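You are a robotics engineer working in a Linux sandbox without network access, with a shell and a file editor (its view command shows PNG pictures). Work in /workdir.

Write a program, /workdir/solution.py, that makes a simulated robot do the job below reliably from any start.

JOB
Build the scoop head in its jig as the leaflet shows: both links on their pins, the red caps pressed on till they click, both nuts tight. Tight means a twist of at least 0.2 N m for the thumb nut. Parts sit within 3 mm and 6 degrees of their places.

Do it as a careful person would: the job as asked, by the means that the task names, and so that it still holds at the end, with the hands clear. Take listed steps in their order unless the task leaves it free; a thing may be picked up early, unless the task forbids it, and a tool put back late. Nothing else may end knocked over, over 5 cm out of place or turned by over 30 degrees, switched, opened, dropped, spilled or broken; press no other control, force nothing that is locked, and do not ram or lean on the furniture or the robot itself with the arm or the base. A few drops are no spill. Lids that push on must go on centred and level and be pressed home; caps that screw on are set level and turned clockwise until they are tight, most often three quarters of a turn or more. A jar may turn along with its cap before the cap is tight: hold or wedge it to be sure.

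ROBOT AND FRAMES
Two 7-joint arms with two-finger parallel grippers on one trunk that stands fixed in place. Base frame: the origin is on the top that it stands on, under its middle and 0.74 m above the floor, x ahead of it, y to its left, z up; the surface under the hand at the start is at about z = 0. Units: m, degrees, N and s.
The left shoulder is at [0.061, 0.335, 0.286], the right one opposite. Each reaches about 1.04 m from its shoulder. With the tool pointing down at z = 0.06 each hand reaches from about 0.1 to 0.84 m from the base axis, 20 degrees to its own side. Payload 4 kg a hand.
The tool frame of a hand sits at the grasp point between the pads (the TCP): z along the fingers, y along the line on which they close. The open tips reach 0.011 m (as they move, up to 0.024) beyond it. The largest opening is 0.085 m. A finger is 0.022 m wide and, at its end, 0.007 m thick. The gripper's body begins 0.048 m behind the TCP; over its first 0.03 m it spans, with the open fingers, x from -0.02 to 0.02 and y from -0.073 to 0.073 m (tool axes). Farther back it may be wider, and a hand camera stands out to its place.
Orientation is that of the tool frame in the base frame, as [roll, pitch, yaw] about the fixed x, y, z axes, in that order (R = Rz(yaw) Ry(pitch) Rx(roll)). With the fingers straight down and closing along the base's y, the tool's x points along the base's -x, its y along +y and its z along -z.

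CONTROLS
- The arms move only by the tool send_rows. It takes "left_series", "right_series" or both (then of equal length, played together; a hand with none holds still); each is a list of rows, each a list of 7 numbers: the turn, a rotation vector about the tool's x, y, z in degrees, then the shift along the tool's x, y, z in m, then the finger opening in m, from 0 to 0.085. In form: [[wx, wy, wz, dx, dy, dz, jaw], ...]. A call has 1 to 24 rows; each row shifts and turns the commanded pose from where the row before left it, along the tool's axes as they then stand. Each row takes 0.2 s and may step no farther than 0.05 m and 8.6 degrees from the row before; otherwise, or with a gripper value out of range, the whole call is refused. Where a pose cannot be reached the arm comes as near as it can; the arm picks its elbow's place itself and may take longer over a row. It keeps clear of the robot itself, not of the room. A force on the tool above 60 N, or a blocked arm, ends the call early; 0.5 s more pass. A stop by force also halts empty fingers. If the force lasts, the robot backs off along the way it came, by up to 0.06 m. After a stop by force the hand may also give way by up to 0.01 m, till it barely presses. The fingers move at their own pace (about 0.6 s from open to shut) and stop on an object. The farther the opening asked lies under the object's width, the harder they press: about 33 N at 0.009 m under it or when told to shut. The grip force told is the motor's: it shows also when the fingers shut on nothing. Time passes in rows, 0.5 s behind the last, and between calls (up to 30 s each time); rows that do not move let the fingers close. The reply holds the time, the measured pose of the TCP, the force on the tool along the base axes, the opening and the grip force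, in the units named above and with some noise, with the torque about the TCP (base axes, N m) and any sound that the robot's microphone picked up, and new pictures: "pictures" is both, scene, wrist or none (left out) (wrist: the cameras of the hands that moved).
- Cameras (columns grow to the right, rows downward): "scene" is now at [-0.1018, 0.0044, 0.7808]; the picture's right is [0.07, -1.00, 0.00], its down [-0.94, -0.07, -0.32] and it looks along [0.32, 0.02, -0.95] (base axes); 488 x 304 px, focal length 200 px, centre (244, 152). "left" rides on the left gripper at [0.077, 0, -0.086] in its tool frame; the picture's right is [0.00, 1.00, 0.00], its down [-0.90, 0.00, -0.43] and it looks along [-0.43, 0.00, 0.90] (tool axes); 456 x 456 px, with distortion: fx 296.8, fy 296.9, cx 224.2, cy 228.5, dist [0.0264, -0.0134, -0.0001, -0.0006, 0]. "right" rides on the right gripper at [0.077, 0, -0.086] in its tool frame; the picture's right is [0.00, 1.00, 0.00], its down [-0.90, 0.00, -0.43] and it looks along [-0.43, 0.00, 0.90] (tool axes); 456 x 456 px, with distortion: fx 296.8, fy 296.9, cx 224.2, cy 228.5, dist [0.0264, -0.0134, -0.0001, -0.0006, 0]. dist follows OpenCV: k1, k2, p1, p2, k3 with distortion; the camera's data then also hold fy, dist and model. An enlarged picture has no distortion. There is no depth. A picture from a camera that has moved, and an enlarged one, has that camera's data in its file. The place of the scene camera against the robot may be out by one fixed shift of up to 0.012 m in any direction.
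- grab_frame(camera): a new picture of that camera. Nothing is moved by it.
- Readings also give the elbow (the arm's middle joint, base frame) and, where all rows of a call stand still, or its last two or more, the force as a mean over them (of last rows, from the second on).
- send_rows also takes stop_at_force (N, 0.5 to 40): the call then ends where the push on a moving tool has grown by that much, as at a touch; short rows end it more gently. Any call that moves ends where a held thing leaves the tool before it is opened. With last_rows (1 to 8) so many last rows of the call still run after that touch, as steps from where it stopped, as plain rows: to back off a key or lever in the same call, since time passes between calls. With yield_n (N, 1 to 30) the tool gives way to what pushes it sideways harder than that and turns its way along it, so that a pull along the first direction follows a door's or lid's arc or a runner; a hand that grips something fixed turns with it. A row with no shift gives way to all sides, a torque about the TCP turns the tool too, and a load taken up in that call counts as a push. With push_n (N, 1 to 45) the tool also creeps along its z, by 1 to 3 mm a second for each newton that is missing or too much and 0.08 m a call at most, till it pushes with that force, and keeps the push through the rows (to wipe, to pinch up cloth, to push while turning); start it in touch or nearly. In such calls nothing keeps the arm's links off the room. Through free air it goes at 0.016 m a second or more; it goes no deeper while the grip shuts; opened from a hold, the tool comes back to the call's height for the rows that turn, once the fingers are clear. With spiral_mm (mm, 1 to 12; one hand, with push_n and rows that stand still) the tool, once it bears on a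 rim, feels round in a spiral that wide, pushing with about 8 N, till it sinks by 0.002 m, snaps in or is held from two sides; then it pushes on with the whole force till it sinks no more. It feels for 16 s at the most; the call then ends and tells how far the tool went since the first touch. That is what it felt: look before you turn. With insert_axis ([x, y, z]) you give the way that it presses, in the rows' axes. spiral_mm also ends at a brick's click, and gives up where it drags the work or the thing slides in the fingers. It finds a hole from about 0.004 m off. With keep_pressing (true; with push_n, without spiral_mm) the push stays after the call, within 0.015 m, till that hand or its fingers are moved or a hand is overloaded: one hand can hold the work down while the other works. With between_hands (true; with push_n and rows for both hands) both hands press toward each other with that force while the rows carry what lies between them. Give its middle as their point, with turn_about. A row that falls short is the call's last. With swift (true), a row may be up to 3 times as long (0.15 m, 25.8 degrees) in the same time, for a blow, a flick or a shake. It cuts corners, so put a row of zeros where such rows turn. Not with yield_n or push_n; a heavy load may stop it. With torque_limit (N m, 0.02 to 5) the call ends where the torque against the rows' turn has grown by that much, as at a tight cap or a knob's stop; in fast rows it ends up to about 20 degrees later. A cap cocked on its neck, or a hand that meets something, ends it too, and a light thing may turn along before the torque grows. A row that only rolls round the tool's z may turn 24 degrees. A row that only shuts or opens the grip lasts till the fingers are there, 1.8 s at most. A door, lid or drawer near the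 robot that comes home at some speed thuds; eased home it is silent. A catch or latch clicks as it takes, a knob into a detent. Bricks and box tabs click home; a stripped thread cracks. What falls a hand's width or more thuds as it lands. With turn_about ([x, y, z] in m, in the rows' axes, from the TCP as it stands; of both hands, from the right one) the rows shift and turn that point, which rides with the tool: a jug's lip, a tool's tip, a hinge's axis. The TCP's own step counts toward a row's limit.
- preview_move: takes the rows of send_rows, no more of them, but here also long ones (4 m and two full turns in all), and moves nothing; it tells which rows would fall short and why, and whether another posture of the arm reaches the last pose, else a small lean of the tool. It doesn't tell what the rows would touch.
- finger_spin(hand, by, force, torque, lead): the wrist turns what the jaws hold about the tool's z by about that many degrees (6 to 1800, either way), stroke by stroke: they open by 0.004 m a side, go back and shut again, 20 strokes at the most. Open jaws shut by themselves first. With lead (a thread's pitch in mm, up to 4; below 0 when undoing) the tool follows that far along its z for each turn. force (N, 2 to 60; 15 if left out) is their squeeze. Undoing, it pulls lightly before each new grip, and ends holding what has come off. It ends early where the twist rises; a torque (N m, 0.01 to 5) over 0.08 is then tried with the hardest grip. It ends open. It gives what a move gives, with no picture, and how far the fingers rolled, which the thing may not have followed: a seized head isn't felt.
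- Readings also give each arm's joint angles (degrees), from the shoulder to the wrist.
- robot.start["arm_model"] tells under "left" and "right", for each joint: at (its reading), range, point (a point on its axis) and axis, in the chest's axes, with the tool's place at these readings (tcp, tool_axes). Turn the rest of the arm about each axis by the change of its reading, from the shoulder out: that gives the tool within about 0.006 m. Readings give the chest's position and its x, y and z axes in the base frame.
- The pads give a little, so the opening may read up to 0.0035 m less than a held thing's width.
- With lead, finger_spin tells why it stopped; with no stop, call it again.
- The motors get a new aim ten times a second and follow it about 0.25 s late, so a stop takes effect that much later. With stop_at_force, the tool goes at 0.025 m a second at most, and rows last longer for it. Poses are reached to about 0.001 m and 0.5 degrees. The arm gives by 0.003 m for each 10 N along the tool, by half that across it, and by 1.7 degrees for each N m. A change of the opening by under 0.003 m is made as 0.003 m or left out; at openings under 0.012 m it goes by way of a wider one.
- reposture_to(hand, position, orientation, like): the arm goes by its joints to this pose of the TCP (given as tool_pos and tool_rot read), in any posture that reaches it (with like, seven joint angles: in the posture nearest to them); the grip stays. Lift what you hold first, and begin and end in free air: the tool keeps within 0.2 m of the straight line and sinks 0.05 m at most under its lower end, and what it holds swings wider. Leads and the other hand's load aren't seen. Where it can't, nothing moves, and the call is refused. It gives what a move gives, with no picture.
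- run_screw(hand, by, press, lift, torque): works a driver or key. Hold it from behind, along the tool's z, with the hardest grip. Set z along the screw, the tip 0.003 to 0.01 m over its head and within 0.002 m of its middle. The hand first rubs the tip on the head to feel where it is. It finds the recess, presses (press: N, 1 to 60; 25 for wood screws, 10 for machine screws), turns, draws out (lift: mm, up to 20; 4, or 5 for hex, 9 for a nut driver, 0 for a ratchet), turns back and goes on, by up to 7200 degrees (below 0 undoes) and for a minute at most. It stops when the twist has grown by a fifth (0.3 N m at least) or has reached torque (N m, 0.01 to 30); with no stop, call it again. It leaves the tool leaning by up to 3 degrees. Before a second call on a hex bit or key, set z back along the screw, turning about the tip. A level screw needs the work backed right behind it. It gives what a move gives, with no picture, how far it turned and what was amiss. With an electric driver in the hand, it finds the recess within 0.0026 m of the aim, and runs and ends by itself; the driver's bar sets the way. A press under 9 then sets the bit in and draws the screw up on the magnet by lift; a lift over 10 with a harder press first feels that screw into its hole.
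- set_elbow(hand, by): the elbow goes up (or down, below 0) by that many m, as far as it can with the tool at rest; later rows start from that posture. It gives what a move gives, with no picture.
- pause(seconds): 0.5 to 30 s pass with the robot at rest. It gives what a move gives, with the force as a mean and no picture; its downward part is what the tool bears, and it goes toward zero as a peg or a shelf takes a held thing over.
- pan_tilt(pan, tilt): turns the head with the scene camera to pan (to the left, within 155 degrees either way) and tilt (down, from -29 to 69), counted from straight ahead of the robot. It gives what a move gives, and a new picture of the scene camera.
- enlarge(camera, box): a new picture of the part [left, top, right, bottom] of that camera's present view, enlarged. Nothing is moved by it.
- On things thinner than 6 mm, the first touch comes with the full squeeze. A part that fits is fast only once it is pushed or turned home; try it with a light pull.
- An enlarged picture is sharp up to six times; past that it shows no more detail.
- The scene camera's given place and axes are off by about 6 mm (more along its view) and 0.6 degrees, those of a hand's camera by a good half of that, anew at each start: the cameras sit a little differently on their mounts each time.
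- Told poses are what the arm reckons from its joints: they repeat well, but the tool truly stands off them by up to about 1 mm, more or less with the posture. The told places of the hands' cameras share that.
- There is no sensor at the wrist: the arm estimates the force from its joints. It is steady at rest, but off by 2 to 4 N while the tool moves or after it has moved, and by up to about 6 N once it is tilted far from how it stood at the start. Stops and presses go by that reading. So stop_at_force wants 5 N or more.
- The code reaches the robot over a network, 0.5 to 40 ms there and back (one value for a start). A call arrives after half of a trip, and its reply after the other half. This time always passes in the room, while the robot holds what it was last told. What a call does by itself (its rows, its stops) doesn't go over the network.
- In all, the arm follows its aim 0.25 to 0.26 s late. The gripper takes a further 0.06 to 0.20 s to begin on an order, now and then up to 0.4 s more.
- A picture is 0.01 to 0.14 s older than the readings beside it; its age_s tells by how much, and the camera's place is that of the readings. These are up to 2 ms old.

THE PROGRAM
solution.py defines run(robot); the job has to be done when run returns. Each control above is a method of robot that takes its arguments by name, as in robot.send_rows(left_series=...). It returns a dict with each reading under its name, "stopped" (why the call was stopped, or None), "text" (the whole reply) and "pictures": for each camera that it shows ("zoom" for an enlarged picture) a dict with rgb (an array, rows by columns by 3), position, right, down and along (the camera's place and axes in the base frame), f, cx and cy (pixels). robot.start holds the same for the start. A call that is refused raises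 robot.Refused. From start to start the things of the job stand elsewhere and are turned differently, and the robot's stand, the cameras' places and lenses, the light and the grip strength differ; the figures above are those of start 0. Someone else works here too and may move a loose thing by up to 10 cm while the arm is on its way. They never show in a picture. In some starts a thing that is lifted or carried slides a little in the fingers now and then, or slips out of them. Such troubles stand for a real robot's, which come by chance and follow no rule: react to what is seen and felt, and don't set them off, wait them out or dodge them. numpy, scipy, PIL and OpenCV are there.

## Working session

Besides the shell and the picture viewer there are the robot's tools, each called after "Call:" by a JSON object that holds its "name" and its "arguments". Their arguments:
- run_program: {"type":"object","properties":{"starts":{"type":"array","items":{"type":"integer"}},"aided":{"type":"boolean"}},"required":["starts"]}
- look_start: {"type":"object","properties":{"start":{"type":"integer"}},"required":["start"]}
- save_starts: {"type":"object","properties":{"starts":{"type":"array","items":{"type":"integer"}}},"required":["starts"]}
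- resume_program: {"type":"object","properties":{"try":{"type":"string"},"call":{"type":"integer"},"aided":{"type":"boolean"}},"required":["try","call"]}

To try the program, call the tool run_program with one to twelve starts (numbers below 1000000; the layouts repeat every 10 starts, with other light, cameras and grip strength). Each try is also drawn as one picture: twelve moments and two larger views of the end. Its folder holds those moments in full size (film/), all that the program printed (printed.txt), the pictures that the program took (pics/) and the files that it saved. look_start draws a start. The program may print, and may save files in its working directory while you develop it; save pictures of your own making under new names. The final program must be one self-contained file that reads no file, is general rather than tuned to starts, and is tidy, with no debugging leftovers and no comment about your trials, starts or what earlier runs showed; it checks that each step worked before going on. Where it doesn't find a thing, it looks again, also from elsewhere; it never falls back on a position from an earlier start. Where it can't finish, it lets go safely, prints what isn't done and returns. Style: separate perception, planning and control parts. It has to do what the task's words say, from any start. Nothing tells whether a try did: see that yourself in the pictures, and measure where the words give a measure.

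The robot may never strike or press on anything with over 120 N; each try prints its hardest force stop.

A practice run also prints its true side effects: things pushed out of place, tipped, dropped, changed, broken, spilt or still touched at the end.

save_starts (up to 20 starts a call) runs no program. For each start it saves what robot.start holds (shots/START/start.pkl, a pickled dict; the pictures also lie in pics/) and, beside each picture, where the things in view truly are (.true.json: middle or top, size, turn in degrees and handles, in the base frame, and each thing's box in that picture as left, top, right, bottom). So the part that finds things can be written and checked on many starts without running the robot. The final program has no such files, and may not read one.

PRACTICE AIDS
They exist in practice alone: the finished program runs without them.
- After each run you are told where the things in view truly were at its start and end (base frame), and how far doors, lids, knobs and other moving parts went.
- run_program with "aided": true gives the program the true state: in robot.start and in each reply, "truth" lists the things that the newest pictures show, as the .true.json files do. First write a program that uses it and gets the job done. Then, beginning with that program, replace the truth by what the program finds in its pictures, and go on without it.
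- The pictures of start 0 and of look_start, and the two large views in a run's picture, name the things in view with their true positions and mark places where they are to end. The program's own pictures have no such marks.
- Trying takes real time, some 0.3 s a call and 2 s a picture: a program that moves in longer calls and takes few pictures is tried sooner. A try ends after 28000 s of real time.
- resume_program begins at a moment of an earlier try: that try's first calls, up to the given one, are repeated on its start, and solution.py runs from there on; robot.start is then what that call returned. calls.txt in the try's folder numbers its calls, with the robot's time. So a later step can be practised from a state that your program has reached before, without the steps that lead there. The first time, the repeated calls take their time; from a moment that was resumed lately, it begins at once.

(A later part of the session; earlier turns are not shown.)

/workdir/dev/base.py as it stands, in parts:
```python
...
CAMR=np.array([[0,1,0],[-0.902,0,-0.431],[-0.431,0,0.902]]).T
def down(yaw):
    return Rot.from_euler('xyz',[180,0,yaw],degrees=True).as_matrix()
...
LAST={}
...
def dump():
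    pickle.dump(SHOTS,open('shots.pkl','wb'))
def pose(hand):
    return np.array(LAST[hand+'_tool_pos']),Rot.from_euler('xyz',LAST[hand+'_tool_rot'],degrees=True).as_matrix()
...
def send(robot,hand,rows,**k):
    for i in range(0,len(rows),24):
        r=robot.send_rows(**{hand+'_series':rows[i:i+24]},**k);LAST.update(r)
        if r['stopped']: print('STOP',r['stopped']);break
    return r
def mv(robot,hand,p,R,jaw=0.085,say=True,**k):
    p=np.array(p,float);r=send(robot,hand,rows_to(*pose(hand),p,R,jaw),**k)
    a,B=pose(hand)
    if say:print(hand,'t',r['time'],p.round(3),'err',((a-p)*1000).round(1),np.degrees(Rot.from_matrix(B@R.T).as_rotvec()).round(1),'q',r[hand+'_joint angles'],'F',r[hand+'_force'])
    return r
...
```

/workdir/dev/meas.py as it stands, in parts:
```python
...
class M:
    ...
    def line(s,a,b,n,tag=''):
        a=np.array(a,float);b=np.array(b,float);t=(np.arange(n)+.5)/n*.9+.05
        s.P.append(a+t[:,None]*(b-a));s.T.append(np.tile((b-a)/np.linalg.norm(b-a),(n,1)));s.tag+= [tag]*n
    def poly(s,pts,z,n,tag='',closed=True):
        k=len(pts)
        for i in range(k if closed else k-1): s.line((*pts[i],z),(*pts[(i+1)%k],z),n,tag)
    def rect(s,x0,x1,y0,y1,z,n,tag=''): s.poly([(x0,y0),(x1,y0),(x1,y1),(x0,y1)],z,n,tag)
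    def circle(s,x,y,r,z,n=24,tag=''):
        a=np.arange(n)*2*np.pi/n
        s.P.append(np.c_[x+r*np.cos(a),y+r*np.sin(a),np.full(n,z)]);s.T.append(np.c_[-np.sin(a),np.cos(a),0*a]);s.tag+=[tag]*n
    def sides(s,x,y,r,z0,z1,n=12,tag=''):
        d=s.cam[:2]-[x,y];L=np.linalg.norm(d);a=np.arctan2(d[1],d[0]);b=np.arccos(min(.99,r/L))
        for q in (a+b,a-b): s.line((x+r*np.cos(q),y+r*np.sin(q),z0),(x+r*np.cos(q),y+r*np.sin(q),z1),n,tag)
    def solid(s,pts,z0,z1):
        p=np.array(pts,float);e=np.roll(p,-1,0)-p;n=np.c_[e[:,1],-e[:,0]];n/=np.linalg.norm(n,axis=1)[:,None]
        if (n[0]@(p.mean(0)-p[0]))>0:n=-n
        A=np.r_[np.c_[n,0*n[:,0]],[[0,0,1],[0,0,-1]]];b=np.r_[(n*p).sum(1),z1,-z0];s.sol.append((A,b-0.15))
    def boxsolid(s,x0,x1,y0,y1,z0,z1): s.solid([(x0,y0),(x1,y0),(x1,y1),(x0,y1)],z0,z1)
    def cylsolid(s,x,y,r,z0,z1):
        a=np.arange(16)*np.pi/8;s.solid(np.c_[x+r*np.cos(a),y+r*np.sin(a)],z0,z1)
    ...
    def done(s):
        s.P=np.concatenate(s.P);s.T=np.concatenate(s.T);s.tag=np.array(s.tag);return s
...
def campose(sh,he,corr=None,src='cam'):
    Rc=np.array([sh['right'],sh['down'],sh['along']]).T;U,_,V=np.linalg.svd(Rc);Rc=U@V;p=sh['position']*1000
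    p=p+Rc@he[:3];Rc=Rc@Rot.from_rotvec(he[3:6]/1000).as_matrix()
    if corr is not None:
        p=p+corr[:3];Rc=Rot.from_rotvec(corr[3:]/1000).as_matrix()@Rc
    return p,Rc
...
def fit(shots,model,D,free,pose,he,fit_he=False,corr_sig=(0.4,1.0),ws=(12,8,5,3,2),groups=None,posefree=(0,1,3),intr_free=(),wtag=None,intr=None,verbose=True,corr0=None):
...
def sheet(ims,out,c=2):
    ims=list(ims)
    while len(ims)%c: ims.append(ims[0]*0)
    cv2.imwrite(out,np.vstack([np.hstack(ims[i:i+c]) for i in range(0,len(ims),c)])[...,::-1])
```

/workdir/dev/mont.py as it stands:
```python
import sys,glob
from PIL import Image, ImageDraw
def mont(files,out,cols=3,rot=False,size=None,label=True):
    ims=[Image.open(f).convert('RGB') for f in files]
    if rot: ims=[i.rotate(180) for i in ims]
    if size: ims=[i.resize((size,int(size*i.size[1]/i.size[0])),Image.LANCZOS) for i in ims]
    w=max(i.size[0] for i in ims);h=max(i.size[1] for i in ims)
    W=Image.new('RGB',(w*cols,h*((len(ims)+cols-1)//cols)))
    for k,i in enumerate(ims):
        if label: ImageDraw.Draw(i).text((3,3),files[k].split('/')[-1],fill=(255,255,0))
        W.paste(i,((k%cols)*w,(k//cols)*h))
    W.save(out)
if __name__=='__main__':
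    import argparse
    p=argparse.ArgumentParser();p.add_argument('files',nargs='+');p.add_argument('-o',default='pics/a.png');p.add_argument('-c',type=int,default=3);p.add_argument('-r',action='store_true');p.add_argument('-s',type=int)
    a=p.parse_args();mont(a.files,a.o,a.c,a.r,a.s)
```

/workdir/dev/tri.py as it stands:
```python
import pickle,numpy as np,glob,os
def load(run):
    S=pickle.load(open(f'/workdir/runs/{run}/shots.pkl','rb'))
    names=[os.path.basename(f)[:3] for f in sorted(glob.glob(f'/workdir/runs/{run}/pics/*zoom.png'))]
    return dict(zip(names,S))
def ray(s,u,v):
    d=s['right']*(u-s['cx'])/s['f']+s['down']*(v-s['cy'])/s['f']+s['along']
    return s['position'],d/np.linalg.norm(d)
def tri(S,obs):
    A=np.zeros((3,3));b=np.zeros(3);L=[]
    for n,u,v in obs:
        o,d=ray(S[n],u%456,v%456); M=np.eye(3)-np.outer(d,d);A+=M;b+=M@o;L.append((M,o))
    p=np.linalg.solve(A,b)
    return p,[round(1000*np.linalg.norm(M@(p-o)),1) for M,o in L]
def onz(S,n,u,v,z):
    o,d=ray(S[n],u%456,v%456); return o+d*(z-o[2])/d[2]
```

View /workdir/pics/a.png

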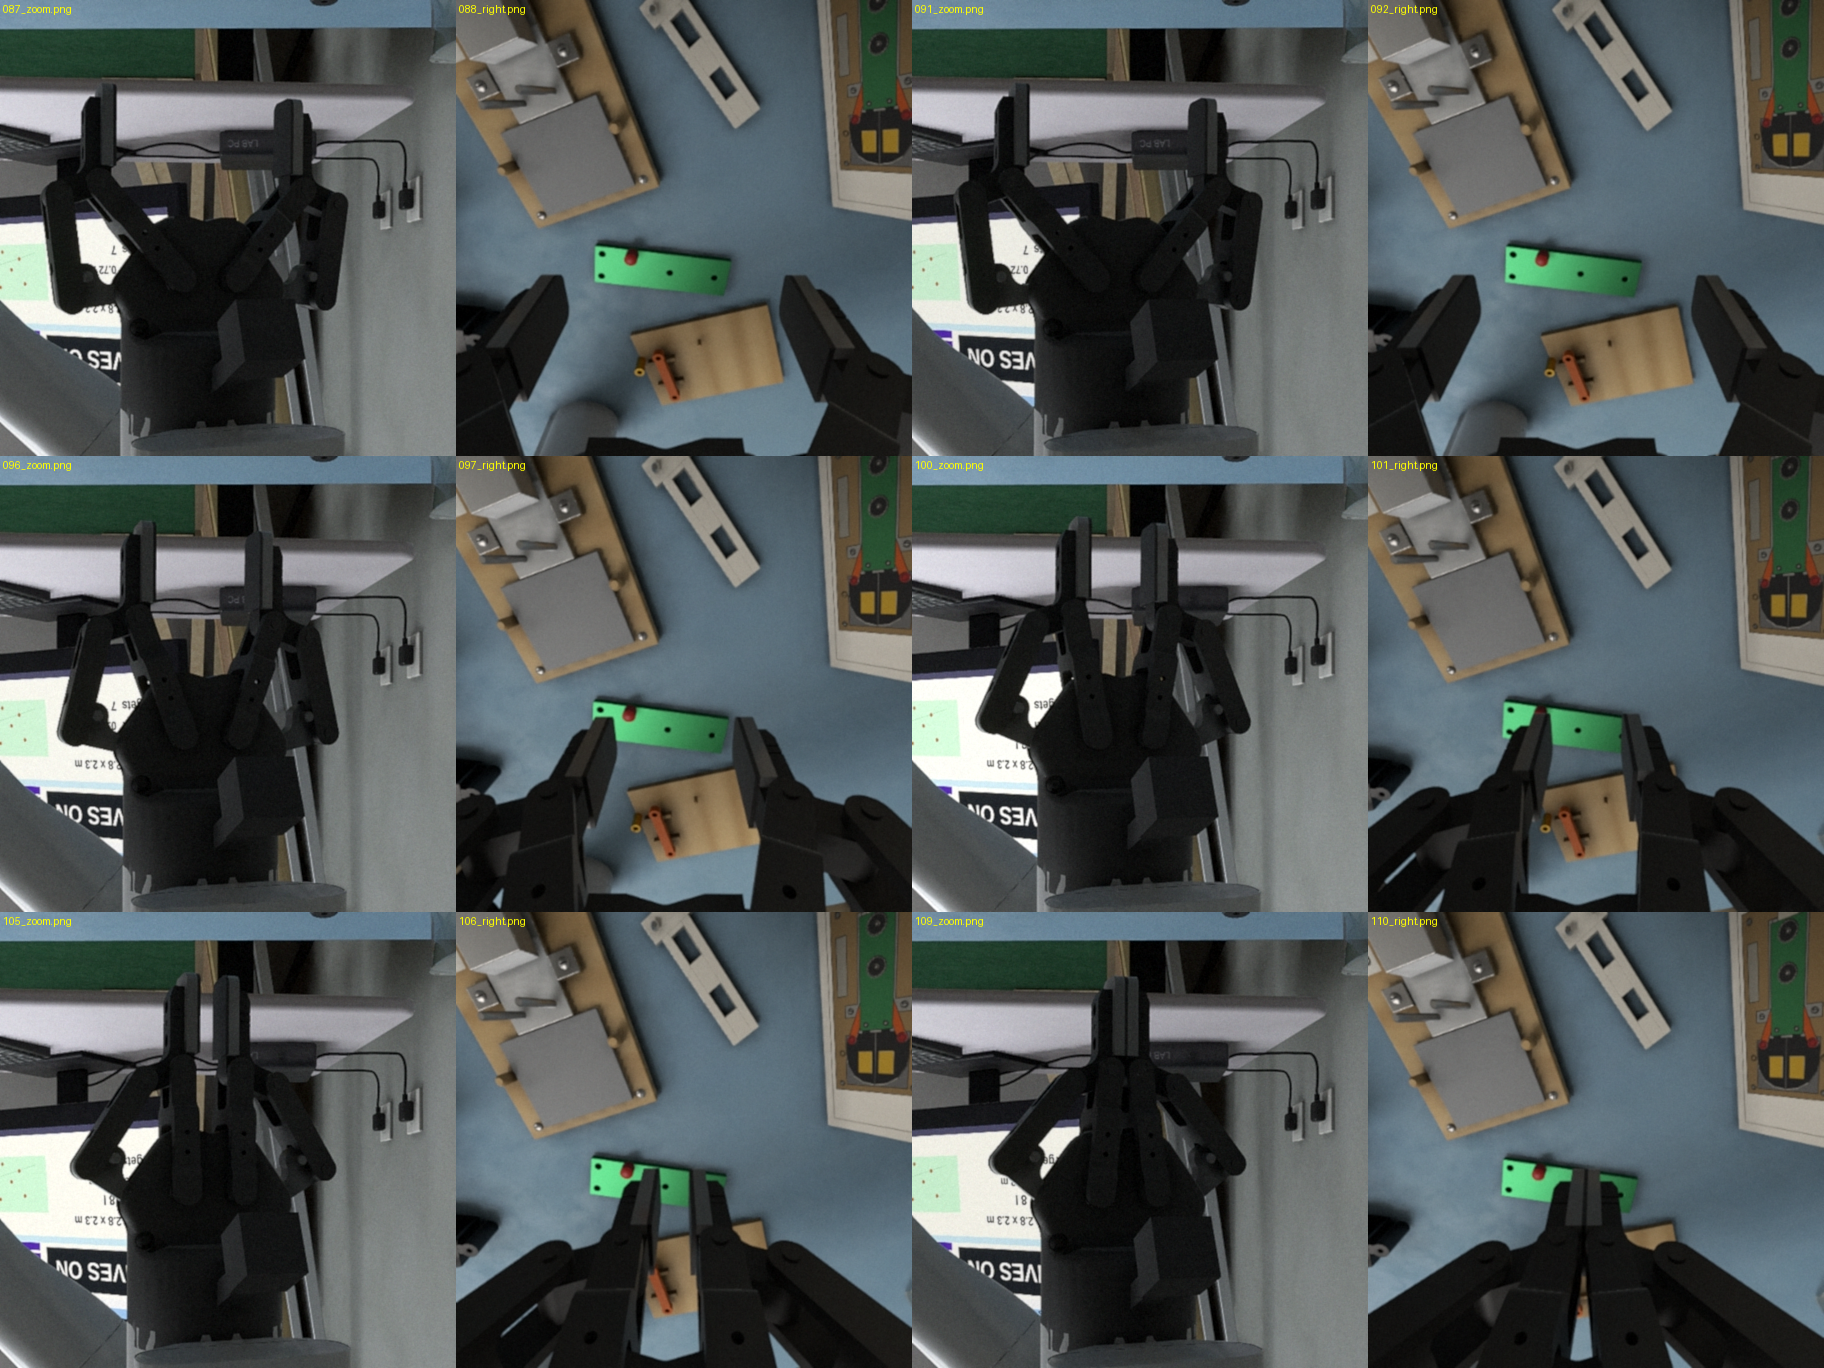

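```bash
cd /workdir/dev; cat > m_jig2.py <<'EOF'
from m_jig import *
r=pickle.load(open('jigfit.pkl','rb'));k=125/101.91
D={a:(14+(b-14)*k if a.endswith('z') else b*k) for a,b in r[0].items()}
S=load('007_start0');shots=[s for s in S.values() if s['tag'] in('jig','B')];gr=[i//2 for i in range(len(shots))]
r=fit(shots,jig,D,[],[227.9,75.8,1.6,-89.8,0,0],[2.5,1.4,1,-2.6,-1,-5.4],fit_he=True,corr_sig=(.02,.05),ws=(8,5),groups=gr,posefree=(0,1,2,3))
r=fit(shots,jig,D,[k for k in D if k not in('bz',)],r[1],r[2],fit_he=True,corr_sig=(.3,.7),ws=(3,2,1.5),groups=gr,posefree=(0,1,2,3),intr_free=(0,))
print(r[4]);pickle.dump(r[:5],open('jigfit2.pkl','wb'))
EOF
time python3 m_jig2.py
```

```text
w 8 n 10963 med 0.417
w 5 n 10888 med 0.391
{}
pose [227.81  76.12   1.76 -90.     0.     0.  ] he [ 3.18  2.31  2.34  2.2  -4.94 -1.78] intr [0. 0. 0.]
{'block': 0.48, 'board': 0.37, 'label': 0.15, 'pad': 0.37, 'pad_b': 0.75, 'peg': 0.34, 'pegt': 0.35, 'plate': 0.33, 'plate_b': 0.4, 'pv': 0.42, 'pvt': 0.58, 'stud': 0.41, 'studt': 0.75, 'tab': 0.56}
w 3 n 10801 med 0.318
w 2 n 10763 med 0.307
w 1.5 n 10789 med 0.299
{'bx0': (-164.6, 0.27), 'bx1': (104.48, 0.19), 'by0': (-65.74, 0.11), 'by1': (65.56, 0.11), 'lx0': (-125.42, 0.2), 'lx1': (-44.99, 0.08), 'ly0': (-58.31, 0.1), 'ly1': (-42.03, 0.08), 'px0': (13.8, 0.04), 'px1': (94.96, 0.18), 'py': (45.86, 0.08), 'pz': (19.62, 0.09), 'qx0': (-151.91, 0.27), 'qx1': (12.86, 0.04), 'qy': (26.0, 0.04), 'qz': (19.67, 0.09), 'kx0': (-143.58, 0.23), 'kx1': (-32.63, 0.06), 'ky': (19.92, 0.04), 'kz': (50.37, 0.11), 'tx0': (-31.06, 0.06), 'tx1': (-13.29, 0.04), 'ty': (46.01, 0.08), 'tz': (22.39, 0.09), 'pvy': (14.01, 0.03), 'pvr': (2.94, 0.02), 'pvz': (76.29, 0.14), 'pvt': (2.04, 0.02), 's1': (-75.13, 0.12), 's2': (-125.28, 0.19), 'sr': (2.84, 0.03), 'sz':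 (95.26, 0.2), 'st': (2.01, 0.04), 'gx': (42.05, 0.08), 'gy': (52.53, 0.09), 'gr': (4.92, 0.04), 'gz': (36.19, 0.14), 'gt': (3.04, 0.03)}
pose [227.72  76.01   1.62 -89.89   0.     0.  ] he [ 2.88  2.03  2.54  1.14 -3.35 -3.01] intr [-1.4  0.   0. ]
{'block': 0.43, 'board': 0.25, 'label': 0.12, 'pad': 0.25, 'pad_b': 0.51, 'peg': 0.29, 'pegt': 0.3, 'plate': 0.27, 'plate_b': 0.39, 'pv': 0.35, 'pvt': 0.42, 'stud': 0.33, 'studt': 0.52, 'tab': 0.41}
[[-0.24 -0.07 -0.11 -0.45  0.17  0.32]
 [ 0.07  0.03  0.48  0.17  0.68 -0.2 ]
 [ 0.12  0.   -0.1   0.51 -0.2  -0.02]
 [ 0.02  0.01  0.31  0.22  0.56  0.35]
 [-0.04 -0.1  -0.06 -0.1   0.63 -0.22]
 [ 0.07 -0.01  0.32  0.11  0.38 -0.47]
 [ 0.09 -0.07 -0.35 -0.17  0.45  0.14]
 [ 0.01  0.13 -0.1  -0.15  0.5  -0.31]
 [ 0.11 -0.02 -0.15 -0.13  0.18  0.31]
 [-0.13  0.1   0.09 -0.34  0.47 -0.47]
 [-0.1   0.01 -0.31 -0.31  0.35  0.56]]
real	0m35.768s
user	0m37.580s
sys	0m0.331s
```

```bash
cd /workdir/dev; cat > m_parts.py <<'EOF'
from meas import *
from tri import *
import sys
np.set_printoptions(precision=2,suppress=True,linewidth=160,legacy='1.25')
he=np.array([2.88,2.03,2.54,1.14,-3.35,-3.01]);intr=[-1.4,0,0]
S=load('006_start0')
def fix(s):
    s=dict(s);p,Rc=campose(s,he);s['position']=p/1000;s['right'],s['down'],s['along']=Rc.T;return s
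F={k:fix(v) for k,v in S.items()}
def show(P,o,ex):
    R={k:tri(F,v) for k,v in P.items()};o=o(R);o[2]=0;ex=ex(R);ex[2]=0;ex/=np.linalg.norm(ex);Mx=np.array([ex,np.cross([0,0,1],ex),[0,0,1]])
    print(o*1000,np.degrees(np.arctan2(ex[1],ex[0])))
    for k,(p,e) in R.items(): print('  ',k,Mx@(p-o)*1000,np.array(e))
    return o,Mx
if __name__=='__main__':
  P={'pinA':[('006',388,113),('009',868,197),('013',1224,346),('016',1629,393),('020',137,489),('024',838,561)],
  'pinB':[('006',412,203),('009',852,268),('013',1157,367),('016',1551,393),('024',866,648)],
  'headA':[('006',409,74),('009',900,162),('013',1250,347),('024',856,533)],
  'headA2':[('006',345,102),('009',829,162),('020',122,529),('024',796,555)],
  'tailA':[('006',24,253),('009',469,182),('020',217,850),('024',475,705)],
  'tailB':[('006',59,328),('009',488,257),('020',291,838),('024',508,786)],
  's1':[('006',345,151),('009',815,202),('024',797,604)],'s1b':[('006',264,182),('009',731,203),('024',720,636)],
  's2':[('006',180,214),('009',642,203),('024',637,669)],'s2b':[('006',105,243),('009',558,202),('024',561,698)]}
  show(P,lambda R:(R['pinA'][0]+R['pinB'][0])/2,lambda R:(R['pinA'][0]+R['pinB'][0]-R['tailA'][0]-R['tailB'][0]))
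  P={'hA':[('027',1189,479),('031',1655,484),('035',392,1180),('039',534,985),('043',1093,1297)],'hB':[('027',1261,520),('031',1736,531),('035',349,1228),('039',603,930),('043',1029,1268)],
  'h1':[('027',1127,700),('031',1583,701),('035',200,1132),('039',695,1155),('043',1146,1110)],'h2':[('027',1066,822),('031',1533,787),('035',62,1071),('039',764,1263),('043',1217,965)],
  'c':[('027',996,829),('031',1472,791),('043',1301,956)],'d':[('027',1294,512),('035',353,1247),('043',1002,1274)]}
  show(P,lambda R:(R['hA'][0]+R['hB'][0])/2,lambda R:(R['h1'][0]-R['h2'][0]))
  P={'a':[('047',1441,1122),('052',194,344),('056',673,362),('060',1284,236),('064',1490,315)],'b':[('047',1741,1141),('052',261,76),('056',689,53),('060',984,217),('064',1714,120)],
  'bush':[('047',1705,1012),('052',123,106),('056',563,101),('060',1033,327),('064',1594,60)]}
  show(P,lambda R:(R['a'][0]+R['b'][0])/2,lambda R:(R['a'][0]-R['b'][0]))
  P={'hub':[('086',79,1102),('091',626,999),('095',1192,986),('099',1716,1206)],'pin':[('086',149,1211),('091',601,1138),('095',1097,1062),('099',1680,1106)],
  'l1':[('086',227,1093),('091',736,1106),('095',1201,1143),('099',1578,1193)],'l2':[('086',350,1107),('091',791,1193),('095',1183,1256),('099',1465,1155)],
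  'l3':[('086',332,1162),('091',731,1224),('095',1114,1247),('099',1485,1083)],'l4':[('086',218,1149),('091',672,1141),('095',1129,1133),('099',1599,1122)],
  'tip':[('086',416,1102),('091',828,1224),('095',1187,1309),('099',1404,1150)],'heel':[('091',696,1016),('095',1233,1043),('099',1662,1235)]}
  o,Mx=show(P,lambda R:R['hub'][0].copy(),lambda R:(R['l2'][0]-R['l1'][0]+R['l3'][0]-R['l4'][0]))
  for u,v in ((1428,1095),(1476,1054),(1543,1038),(1615,1050),(1675,1076),(1705,1105),(1686,1171),(1671,1213)): print(Mx@(onz(F,'099',u,v,.038)-o)*1000)
EOF
python3 m_parts.py
```

```text
[350.27 105.44   0.  ] 110.10228606793733
   pinA [-0.06 12.21 15.79] [0.3 0.2 0.5 0.4 0.1 0.3]
   pinB [  0.06 -12.21  16.32] [0.5 0.5 0.5 0.1 0.3]
   headA [ 8.71 18.83  9.43] [0.1 0.2 0.3 0.3]
   headA2 [-9.61 18.8   9.51] [0.6 1.3 0.7 0.8]
   tailA [-110.99   12.56    9.73] [0.8 0.4 0.5 0.2]
   tailB [-110.94  -12.56    9.9 ] [0.3 0.1 0.3 0.2]
   s1 [-13.02   6.24   9.43] [0.2 0.1 0.2]
   s1b [-36.98   5.92   9.26] [0.3 0.2 0.5]
   s2 [-62.8    5.82   9.01] [0.4 0.1 0.5]
   s2b [-86.93   5.87   8.68] [0.3 0.2 0.6]
[200.33 -92.09   0.  ] 152.9578691569185
   hA [-0.03 14.03  7.19] [0.1 0.1 0.5 0.4 0.1]
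   hB [  0.03 -14.03   7.07] [0.1 0.1 0.5 0.4 0.2]
   h1 [-74.98  -0.2    7.4 ] [0.1 0.2 0.4 0.4 0.1]
   h2 [-125.21   -0.2     7.37] [0.1 0.2 0.2 0.3 0.2]
   c [-139.62   22.25    7.38] [0.2 0.1 0.1]
   d [  7.66 -22.79   6.87] [0.2 0.1 0.1]
[ 213.51 -261.09    0.  ] -93.3742124219193
   a [35.09 -0.   22.32] [0.3 0.3 0.3 0.2 0.1]
   b [-35.09  -0.    22.  ] [0.2 0.4 0.3 0.2 0.1]
   bush [-24.03 -27.06  26.12] [0.2 0.4 0.4 0.4 0. ]
[318.4  296.58   0.  ] 171.9063765473843
   hub [ 0.    0.   39.29] [0.1 0.5 0.1 0.6]
   pin [ 21.05 -22.03  56.67] [0.3 0.7 0.3 0.8]
   l1 [39.94  9.27 39.81] [0.3 0.7 0.2 0.8]
   l2 [74.13  9.28 39.6 ] [0.2 0.4 0.3 0.6]
   l3 [ 74.19 -11.81  39.94] [0.1 0.4 0.2 0.5]
   l4 [ 40.09 -11.79  39.61] [0.1 0.3 0.2 0.5]
   tip [91.38 13.48 39.01] [0.3 0.7 0.2 0.6]
   heel [12.38 13.11 41.6 ] [0.6 0.1 0.7]
[88.7  -3.92 38.  ]
[ 78.62 -18.85  38.  ]
[ 61.82 -28.8   38.  ]
[ 41.53 -32.1   38.  ]
[ 23.09 -30.83  38.  ]
[ 12.26 -26.08  38.  ]
[11.19 -7.   38.  ]
[11.31  5.83 38.  ]
```

```bash
cd /workdir/dev; cat > m_parts2.py <<'EOF'
from m_parts import *
def sh(tag): return [s for s in S.values() if s['tag']==tag]
def slider(d,cam):
    m=M(cam);g=type('g',(),d)
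    m.poly([(g.hx0,g.w),(g.x0,g.w),(g.x0,-g.w),(g.hx0,-g.w),(g.hx0,-g.hw),(g.hx1,-g.hw),(g.hx1,g.hw),(g.hx0,g.hw)],8,14,'top',closed=True)
    m.boxsolid(g.x0,g.hx0,-g.w,g.w,0,8);m.boxsolid(g.hx0,g.hx1,-g.hw,g.hw,0,8)
    m.rect(g.a0,g.a1,-g.sw,g.sw,8,10,'slot');m.rect(g.b0,g.b1,-g.sw,g.sw,8,10,'slot')
    for s in(1,-1):
        m.circle(0,s*g.py,g.pt,g.pz,16,'pt');m.sides(0,s*g.py,g.pr,9,g.pz-2,6,'ps');m.cylsolid(0,s*g.py,g.pr,8,g.pz-1)
    return m.done()
def cover(d,cam):
    m=M(cam);g=type('g',(),d);m.box(g.x0,g.x1,-g.w,g.w,0,8,30,'top',bottom=False)
    for s in(1,-1):m.circle(0,s*g.hy,g.r1,8,24,'h')
    for x in(g.s1,g.s2):m.circle(x,0,g.r2,8,24,'h2')
    return m.done()
def link(d,cam):
    m=M(cam);g=type('g',(),d)
    for s in(1,-1):
        m.circle(s*g.L,0,g.r,8,24,'h');m.circle(s*g.L,0,g.R,8,32,'eye');m.line((-28,s*g.w,g.bz),(28,s*g.w,g.bz),30,'bar')
    return m.done()
OUT=[(12.3,13.4),(91.4,13.4),(88.4,-3.9),(78.3,-18.7),(61.6,-28.7),(41.5,-32),(23,-30.7),(12.3,-26)]
def jaw(d,cam):
    m=M(cam);g=type('g',(),d);o=[(d[f'x{i}'],d[f'y{i}']) for i in range(8)]
    m.poly(o,g.h,12,'top');m.solid(o,0,g.h);m.rect(g.l0,g.l1,g.m0,g.m1,g.h+.1,16,'label')
    m.circle(0,0,g.R,g.hh,36,'hub');m.circle(0,0,g.r,g.hh,24,'bore');m.sides(0,0,g.R,0,g.hh,12,'hubs');m.cylsolid(0,0,g.R,0,g.hh)
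    m.circle(g.px,g.py,g.pt,g.pz,16,'pt');m.sides(g.px,g.py,g.pr,g.h+1,g.pz-2,12,'ps');m.cylsolid(g.px,g.py,g.pr,g.h,g.pz-1)
    return m.done()
def rnd(d,cam):
    m=M(cam);g=type('g',(),d);m.circle(0,0,g.R,g.h,48,'top');m.sides(0,0,g.R,1,g.h-1,12,'side');m.cylsolid(0,0,g.R,0,g.h);m.circle(0,0,g.R,0,48,'bot')
    if 'r' in d:m.circle(0,0,g.r,g.h,32,'bore')
    return m.done()
out=[]
def go(tag,model,D,pose,fixed=(),pf=(0,1,2,3),ws=(5,3,2,1.5),k=(0,)):
    print(tag);r=fit(sh(tag),model,D,[a for a in D if a not in fixed],pose,he,corr_sig=(.25,.5),ws=ws,posefree=pf,intr=intr);out.extend(r[5][i] for i in k)
go('slider',slider,dict(x0=-111,w=12.5,hx0=-9.3,hx1=9,hw=19,a0=-37,a1=-13,b0=-87,b1=-63,sw=6,py=12,pt=1.8,pz=15.5,pr=3),[350.3,105.4,1,110.1,0,0],k=(1,))
go('cover',cover,dict(x0=-139.6,x1=8,w=23,hy=14,r1=3.4,r2=3.4,s1=-75,s2=-125),[200.3,-92.1,-.6,153,0,0],fixed=('s1',),k=(1,))
go('link',link,dict(L=35,r=3.2,R=6.5,w=5,bz=7.8),[213.5,-261.1,14.2,-93.4,0,0],k=(3,))
D=dict(h=38,hh=38,l0=40,l1=74,m0=-11.8,m1=9.3,R=9,r=3.2,px=21,py=-22,pt=1.8,pz=56,pr=3);[D.update({f'x{i}':p[0],f'y{i}':p[1]}) for i,p in enumerate(OUT)]
go('jawL',jaw,D,[318.4,296.6,1.3,171.9,0,0],fixed=('h',),pf=(0,1,2),k=(0,1,2))
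sheet(out,'/workdir/pics/a.png',2)
go('cap',rnd,dict(R=7.1,h=13),[336,169,0.5,0,0,0],pf=(0,1,2),ws=(8,5,3,2))
go('bush',rnd,dict(R=5.7,h=19,r=3.1),[201,362,0.5,0,0,0],fixed=('h',),pf=(0,1,2),ws=(8,5,3,2))
go('nut',rnd,dict(R=13,h=18,r=3.1),[413,-381,0.,0,0,0],fixed=('h',),pf=(0,1,2),ws=(8,5,3,2))
EOF
python3 m_parts2.py | grep -v "^w "
```

```text
slider
{'x0': (-111.19, 0.16), 'w': (13.1, 0.03), 'hx0': (-9.11, 0.05), 'hx1': (8.97, 0.06), 'hw': (19.12, 0.04), 'a0': (-36.78, 0.08), 'a1': (-12.73, 0.06), 'b0': (-86.91, 0.13), 'b1': (-62.81, 0.1), 'sw': (6.31, 0.02), 'py': (12.01, 0.03), 'pt': (1.94, 0.03), 'pz': (16.33, 0.1), 'pr': (2.96, 0.04)}
pose [350.14 105.16   1.42 110.11   0.     0.  ] he [ 2.88  2.03  2.54  1.14 -3.35 -3.01] intr [-1.4  0.   0. ]
{'ps': 0.21, 'pt': 0.21, 'slot': 0.12, 'top': 0.1}
cover
{'x0': (-140.19, 0.11), 'x1': (7.82, 0.05), 'w': (22.86, 0.03), 'hy': (14.02, 0.04), 'r1': (3.62, 0.03), 'r2': (3.61, 0.03), 's2': (-125.32, 0.11)}
pose [200.13 -92.1   -0.87 153.07   0.     0.  ] he [ 2.88  2.03  2.54  1.14 -3.35 -3.01] intr [-1.4  0.   0. ]
{'h': 0.32, 'h2': 0.34, 'top': 0.24}
link
{'L': (35.2, 0.06), 'r': (3.34, 0.02), 'R': (6.82, 0.02), 'w': (5.72, 0.02), 'bz': (7.83, 0.09)}
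pose [ 213.4  -261.09   13.95  -93.49    0.      0.  ] he [ 2.88  2.03  2.54  1.14 -3.35 -3.01] intr [-1.4  0.   0. ]
{'bar': 0.37, 'eye': 0.25, 'h': 0.1}
jawL
{'hh': (38.48, 0.11), 'l0': (39.9, 0.08), 'l1': (74.51, 0.14), 'm0': (-12.15, 0.07), 'm1': (9.37, 0.06), 'R': (8.95, 0.04), 'r': (3.2, 0.03), 'px': (21.07, 0.07), 'py': (-21.93, 0.09), 'pt': (1.99, 0.05), 'pz': (56.19, 0.17), 'pr': (3.08, 0.06), 'x0': (12.19, 0.14), 'y0': (12.55, 0.11), 'x1': (91.49, 0.2), 'y1': (12.66, 0.11), 'x2': (88.72, 0.22), 'y2': (-3.7, 0.36), 'x3': (78.82, 0.3), 'y3': (-18.61, 0.26), 'x4': (61.96, 0.41), 'y4': (-28.59, 0.17), 'x5': (42.2, 0.75), 'y5': (-31.6, 0.11), 'x6': (24.07, 0.43), 'y6': (-30.61, 0.15), 'x7': (12.04, 0.14), 'y7': (-25.5, 0.14)}
pose [318.29 296.68   0.87 171.9    0.     0.  ] he [ 2.88  2.03  2.54  1.14 -3.35 -3.01] intr [-1.4  0.   0. ]
{'bore': 0.21, 'hub': 0.23, 'hubs': 0.83, 'label': 0.26, 'ps': 0.29, 'pt': 0.28, 'top': 0.16}
cap
{'R': (6.96, 0.02), 'h': (11.93, 0.09)}
pose [336.21 170.91  -0.25   0.     0.     0.  ] he [ 2.88  2.03  2.54  1.14 -3.35 -3.01] intr [-1.4  0.   0. ]
{'bot': 0.38, 'side': 1.21, 'top': 0.2}
bush
{'R': (5.96, 0.03), 'r': (3.2, 0.03)}
pose [201.26 363.59  -0.45   0.     0.     0.  ] he [ 2.88  2.03  2.54  1.14 -3.35 -3.01] intr [-1.4  0.   0. ]
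{'bore': 0.16, 'bot': 0.14, 'side': 0.66, 'top': 0.17}
nut
{'R': (12.89, 0.05), 'r': (3.26, 0.02)}
pose [ 414.01 -380.17   -0.85    0.      0.      0.  ] he [ 2.88  2.03  2.54  1.14 -3.35 -3.01] intr [-1.4  0.   0. ]
{'bore': 0.36, 'bot': 1.78, 'side': 0.9, 'top': 2.54}
```

View /workdir/pics/a.png

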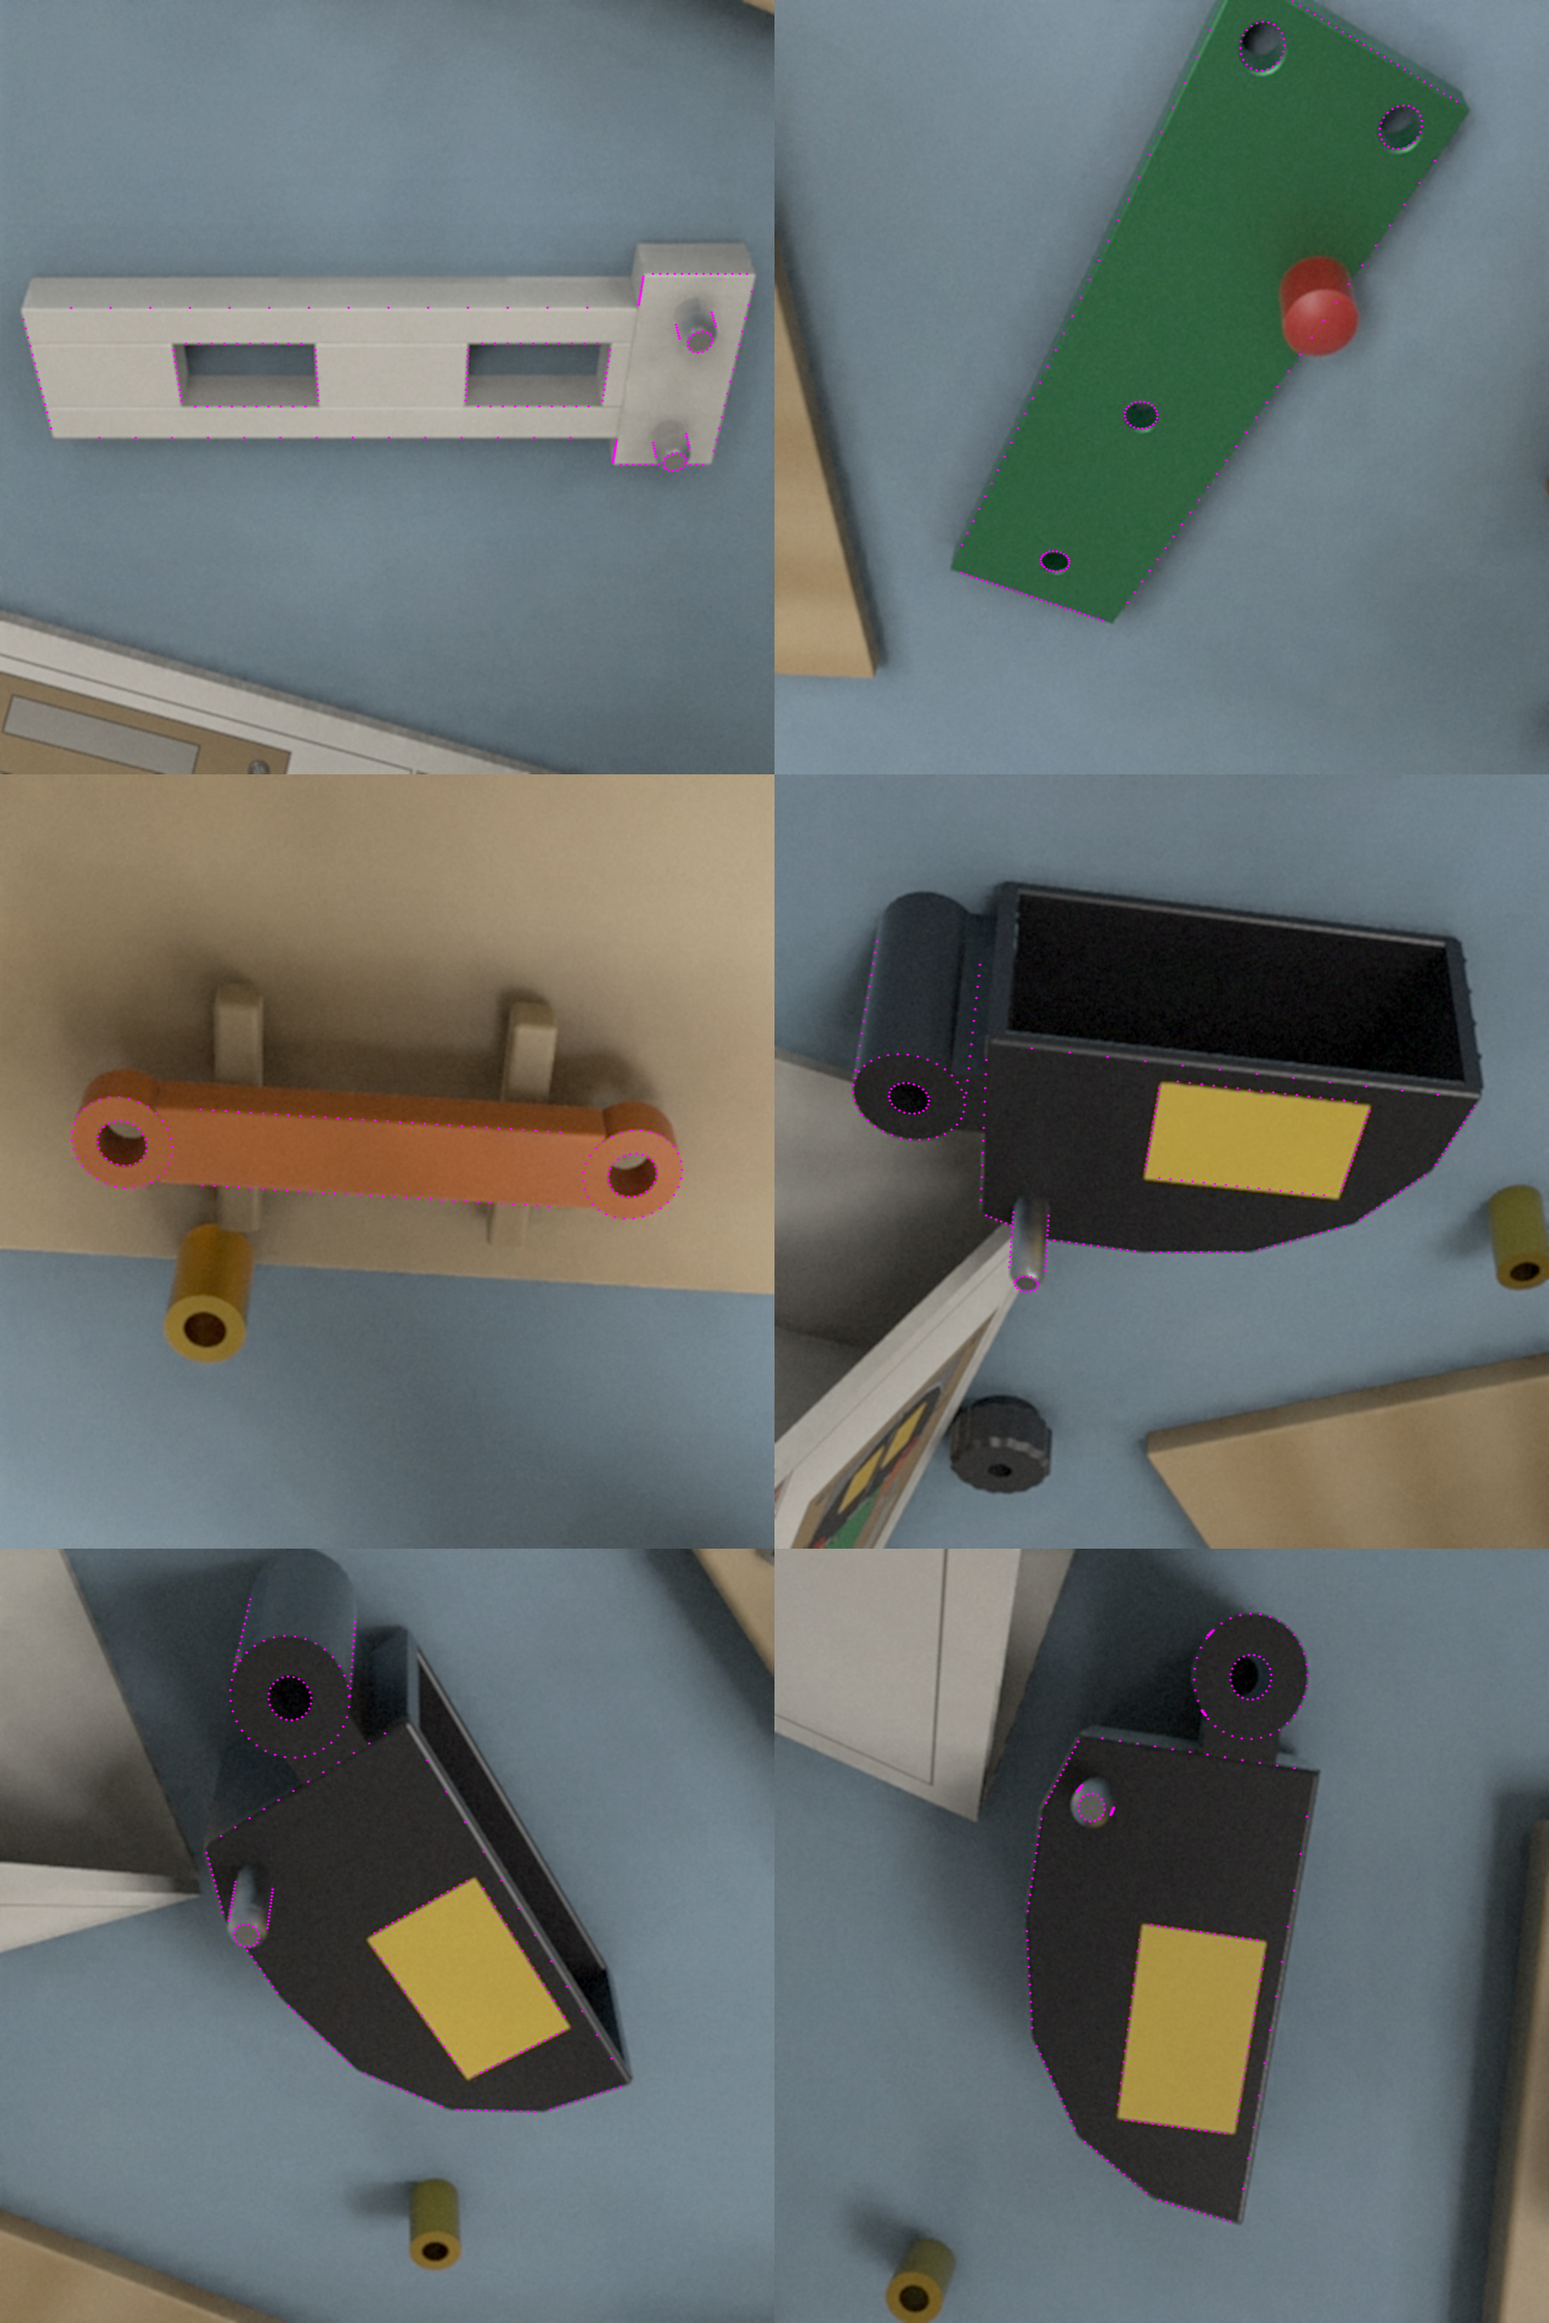

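```bash
cd /workdir
cat dev/base.py > solution.py; cat >> solution.py <<'EOF'
def rel(robot,H,d,jaw=0.085,n=1,tail=0,**k):
    p,R=pose(H);return send(robot,H,[[0,0,0,*map(float,R.T@np.array(d)/n),jaw]]*n+[[0,0,0,0,0,0,jaw]]*tail,**k)
def run(robot):
    np.set_printoptions(precision=2,suppress=True,linewidth=200)
    LAST.update(robot.start);H='right'
    for tgt,yaw in (([0.33,0.0,0.15],150),([0.23,0.19,0.16],90),([0.23,0.06,0.15],0)):
        mv(robot,H,np.array(tgt)+[0,0,.02],down(yaw));mv(robot,H,tgt,down(yaw))
        for up in (0.003,0.008):
            tgt=np.array(tgt)+[0.0007,-0.0005,0]
            for it in range(4):
                p,R=pose(H);d=tgt-p;w=Rot.from_matrix(R.T@down(yaw)).as_rotvec()
                send(robot,H,[[*map(float,np.degrees(w)),*map(float,R.T@(d+[0,0,up])),0.085],[0,0,0,0,0,0,0.085],[0,0,0,0,0,up/2,0.085],[0,0,0,0,0,up/2,0.085]])
                p,R=pose(H);print(up,it,(p-tgt)*1000,np.degrees(Rot.from_matrix(R@down(yaw).T).as_rotvec()))
        for it in range(6):
            rel(robot,H,[0,0,-0.003]);p,R=pose(H);print('  down',(p-tgt)*1000,np.degrees(Rot.from_matrix(R@down(yaw).T).as_rotvec()),LAST[H+'_force'])
        for it in range(8):
            rel(robot,H,[0.0003,0,0]);p,R=pose(H);print('  side',(p-tgt)*1000,LAST[H+'_force'])
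        LAST.update(robot.pause(seconds=2));p,R=pose(H);print('  wait',(p-tgt)*1000,LAST[H+'_force'])
    mv(robot,H,[0.38,-0.12,0.15],down(60))
    for j in (0.085,0.056,0.046,0.026,0.012,0.0):
        mv(robot,H,[0.38,-0.12,0.04],down(60),j,say=False);rel(robot,H,[0,0,0],j,n=3)
        r=rel(robot,H,[0,0,-0.035],j,n=7,stop_at_force=5);print(j,r['stopped'],r['time'],r[H+'_tool_pos'],r[H+'_force'],r[H+'_width'])
        if j==0.026:
            print(r['text'])
            for i in range(5):
                r=rel(robot,H,[0,0,-0.001],j,tail=2);print('   ',r[H+'_tool_pos'],r[H+'_force'])
            for i in range(8):
                r=rel(robot,H,[0,0,0.001],j,tail=2);print('   ',r[H+'_tool_pos'],r[H+'_force'])
        rel(robot,H,[0,0,0.02],j)
EOF
cd dev; python3 - <<'EOF'
from tri import *
np.set_printoptions(precision=2,suppress=True)
from scipy.spatial.transform import Rotation as Rot
from base import CAMR
for run in('007_start0','006_start0'):
  for n,s in list(load(run).items())[::2]:
    Rc=np.array([s['right'],s['down'],s['along']]).T
    print(n,s['hand'],(s['position']-s['tool_pos']-s['tool_R']@[.0769,0,-.0857])*1000,Rot.from_matrix(Rc@(s['tool_R']@CAMR).T).as_rotvec()*1000)
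EOF
```

```text
012 right [ 0.64  0.43 -0.03] [ 0.64 -0.2  -0.94]
017 right [ 0.89  0.84 -0.03] [-0.85 -0.15 -1.23]
021 right [0.7  0.57 0.13] [-0.79 -0.01 -0.96]
026 right [0.67 0.8  0.13] [ 0.62 -0.63 -0.57]
030 right [ 0.61  0.5  -0.03] [ 0.31 -0.98 -0.31]
035 right [0.82 0.94 0.04] [-0.14 -2.06 -0.06]
039 right [0.5  0.25 0.5 ] [ 0.09 -2.49 -0.95]
044 right [0.6  0.72 0.  ] [-0.34 -2.68 -0.92]
048 right [ 0.77  0.72 -0.01] [-1.73 -1.7  -1.67]
053 right [0.82 0.6  0.1 ] [-1.71 -0.16 -1.31]
057 right [0.72 0.53 0.44] [-1.82 -0.83 -0.92]
087 left [-0.38  1.37  1.04] [-0.65 -1.48 -2.17]
096 left [-0.38  1.37  1.04] [-0.55 -1.48 -2.07]
105 left [-0.38  1.37  1.04] [-0.55 -1.48 -2.17]
006 right [ 0.85  0.62 -0.07] [-1.14 -0.99 -1.96]
013 right [ 0.38  0.51 -0.07] [-0.59 -1.01 -1.67]
020 right [ 0.76  0.54 -0.19] [-0.32 -0.35 -0.33]
027 right [1.   0.62 0.02] [-0.59  0.2  -1.55]
035 right [0.82 0.61 0.13] [-2.4  -0.35 -1.32]
043 right [ 0.6   0.8  -0.23] [-0.96 -1.52 -0.77]
052 right [ 1.04  0.78 -0.01] [ 0.37 -0.38 -1.82]
060 right [ 0.72  0.37 -0.18] [ 0.59 -1.27 -0.55]
068 right [1.   0.55 0.02] [-0.56  0.54 -1.86]
077 right [ 1.06  0.6  -0.08] [-1.21 -0.07 -1.33]
086 right [ 0.8   0.69 -0.1 ] [-1.37 -0.29 -0.87]
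095 right [ 1.    0.88 -0.1 ] [-0.4  -1.7  -1.18]
103 right [0.52 0.51 0.11] [-1.61 -1.44 -1.41]
```

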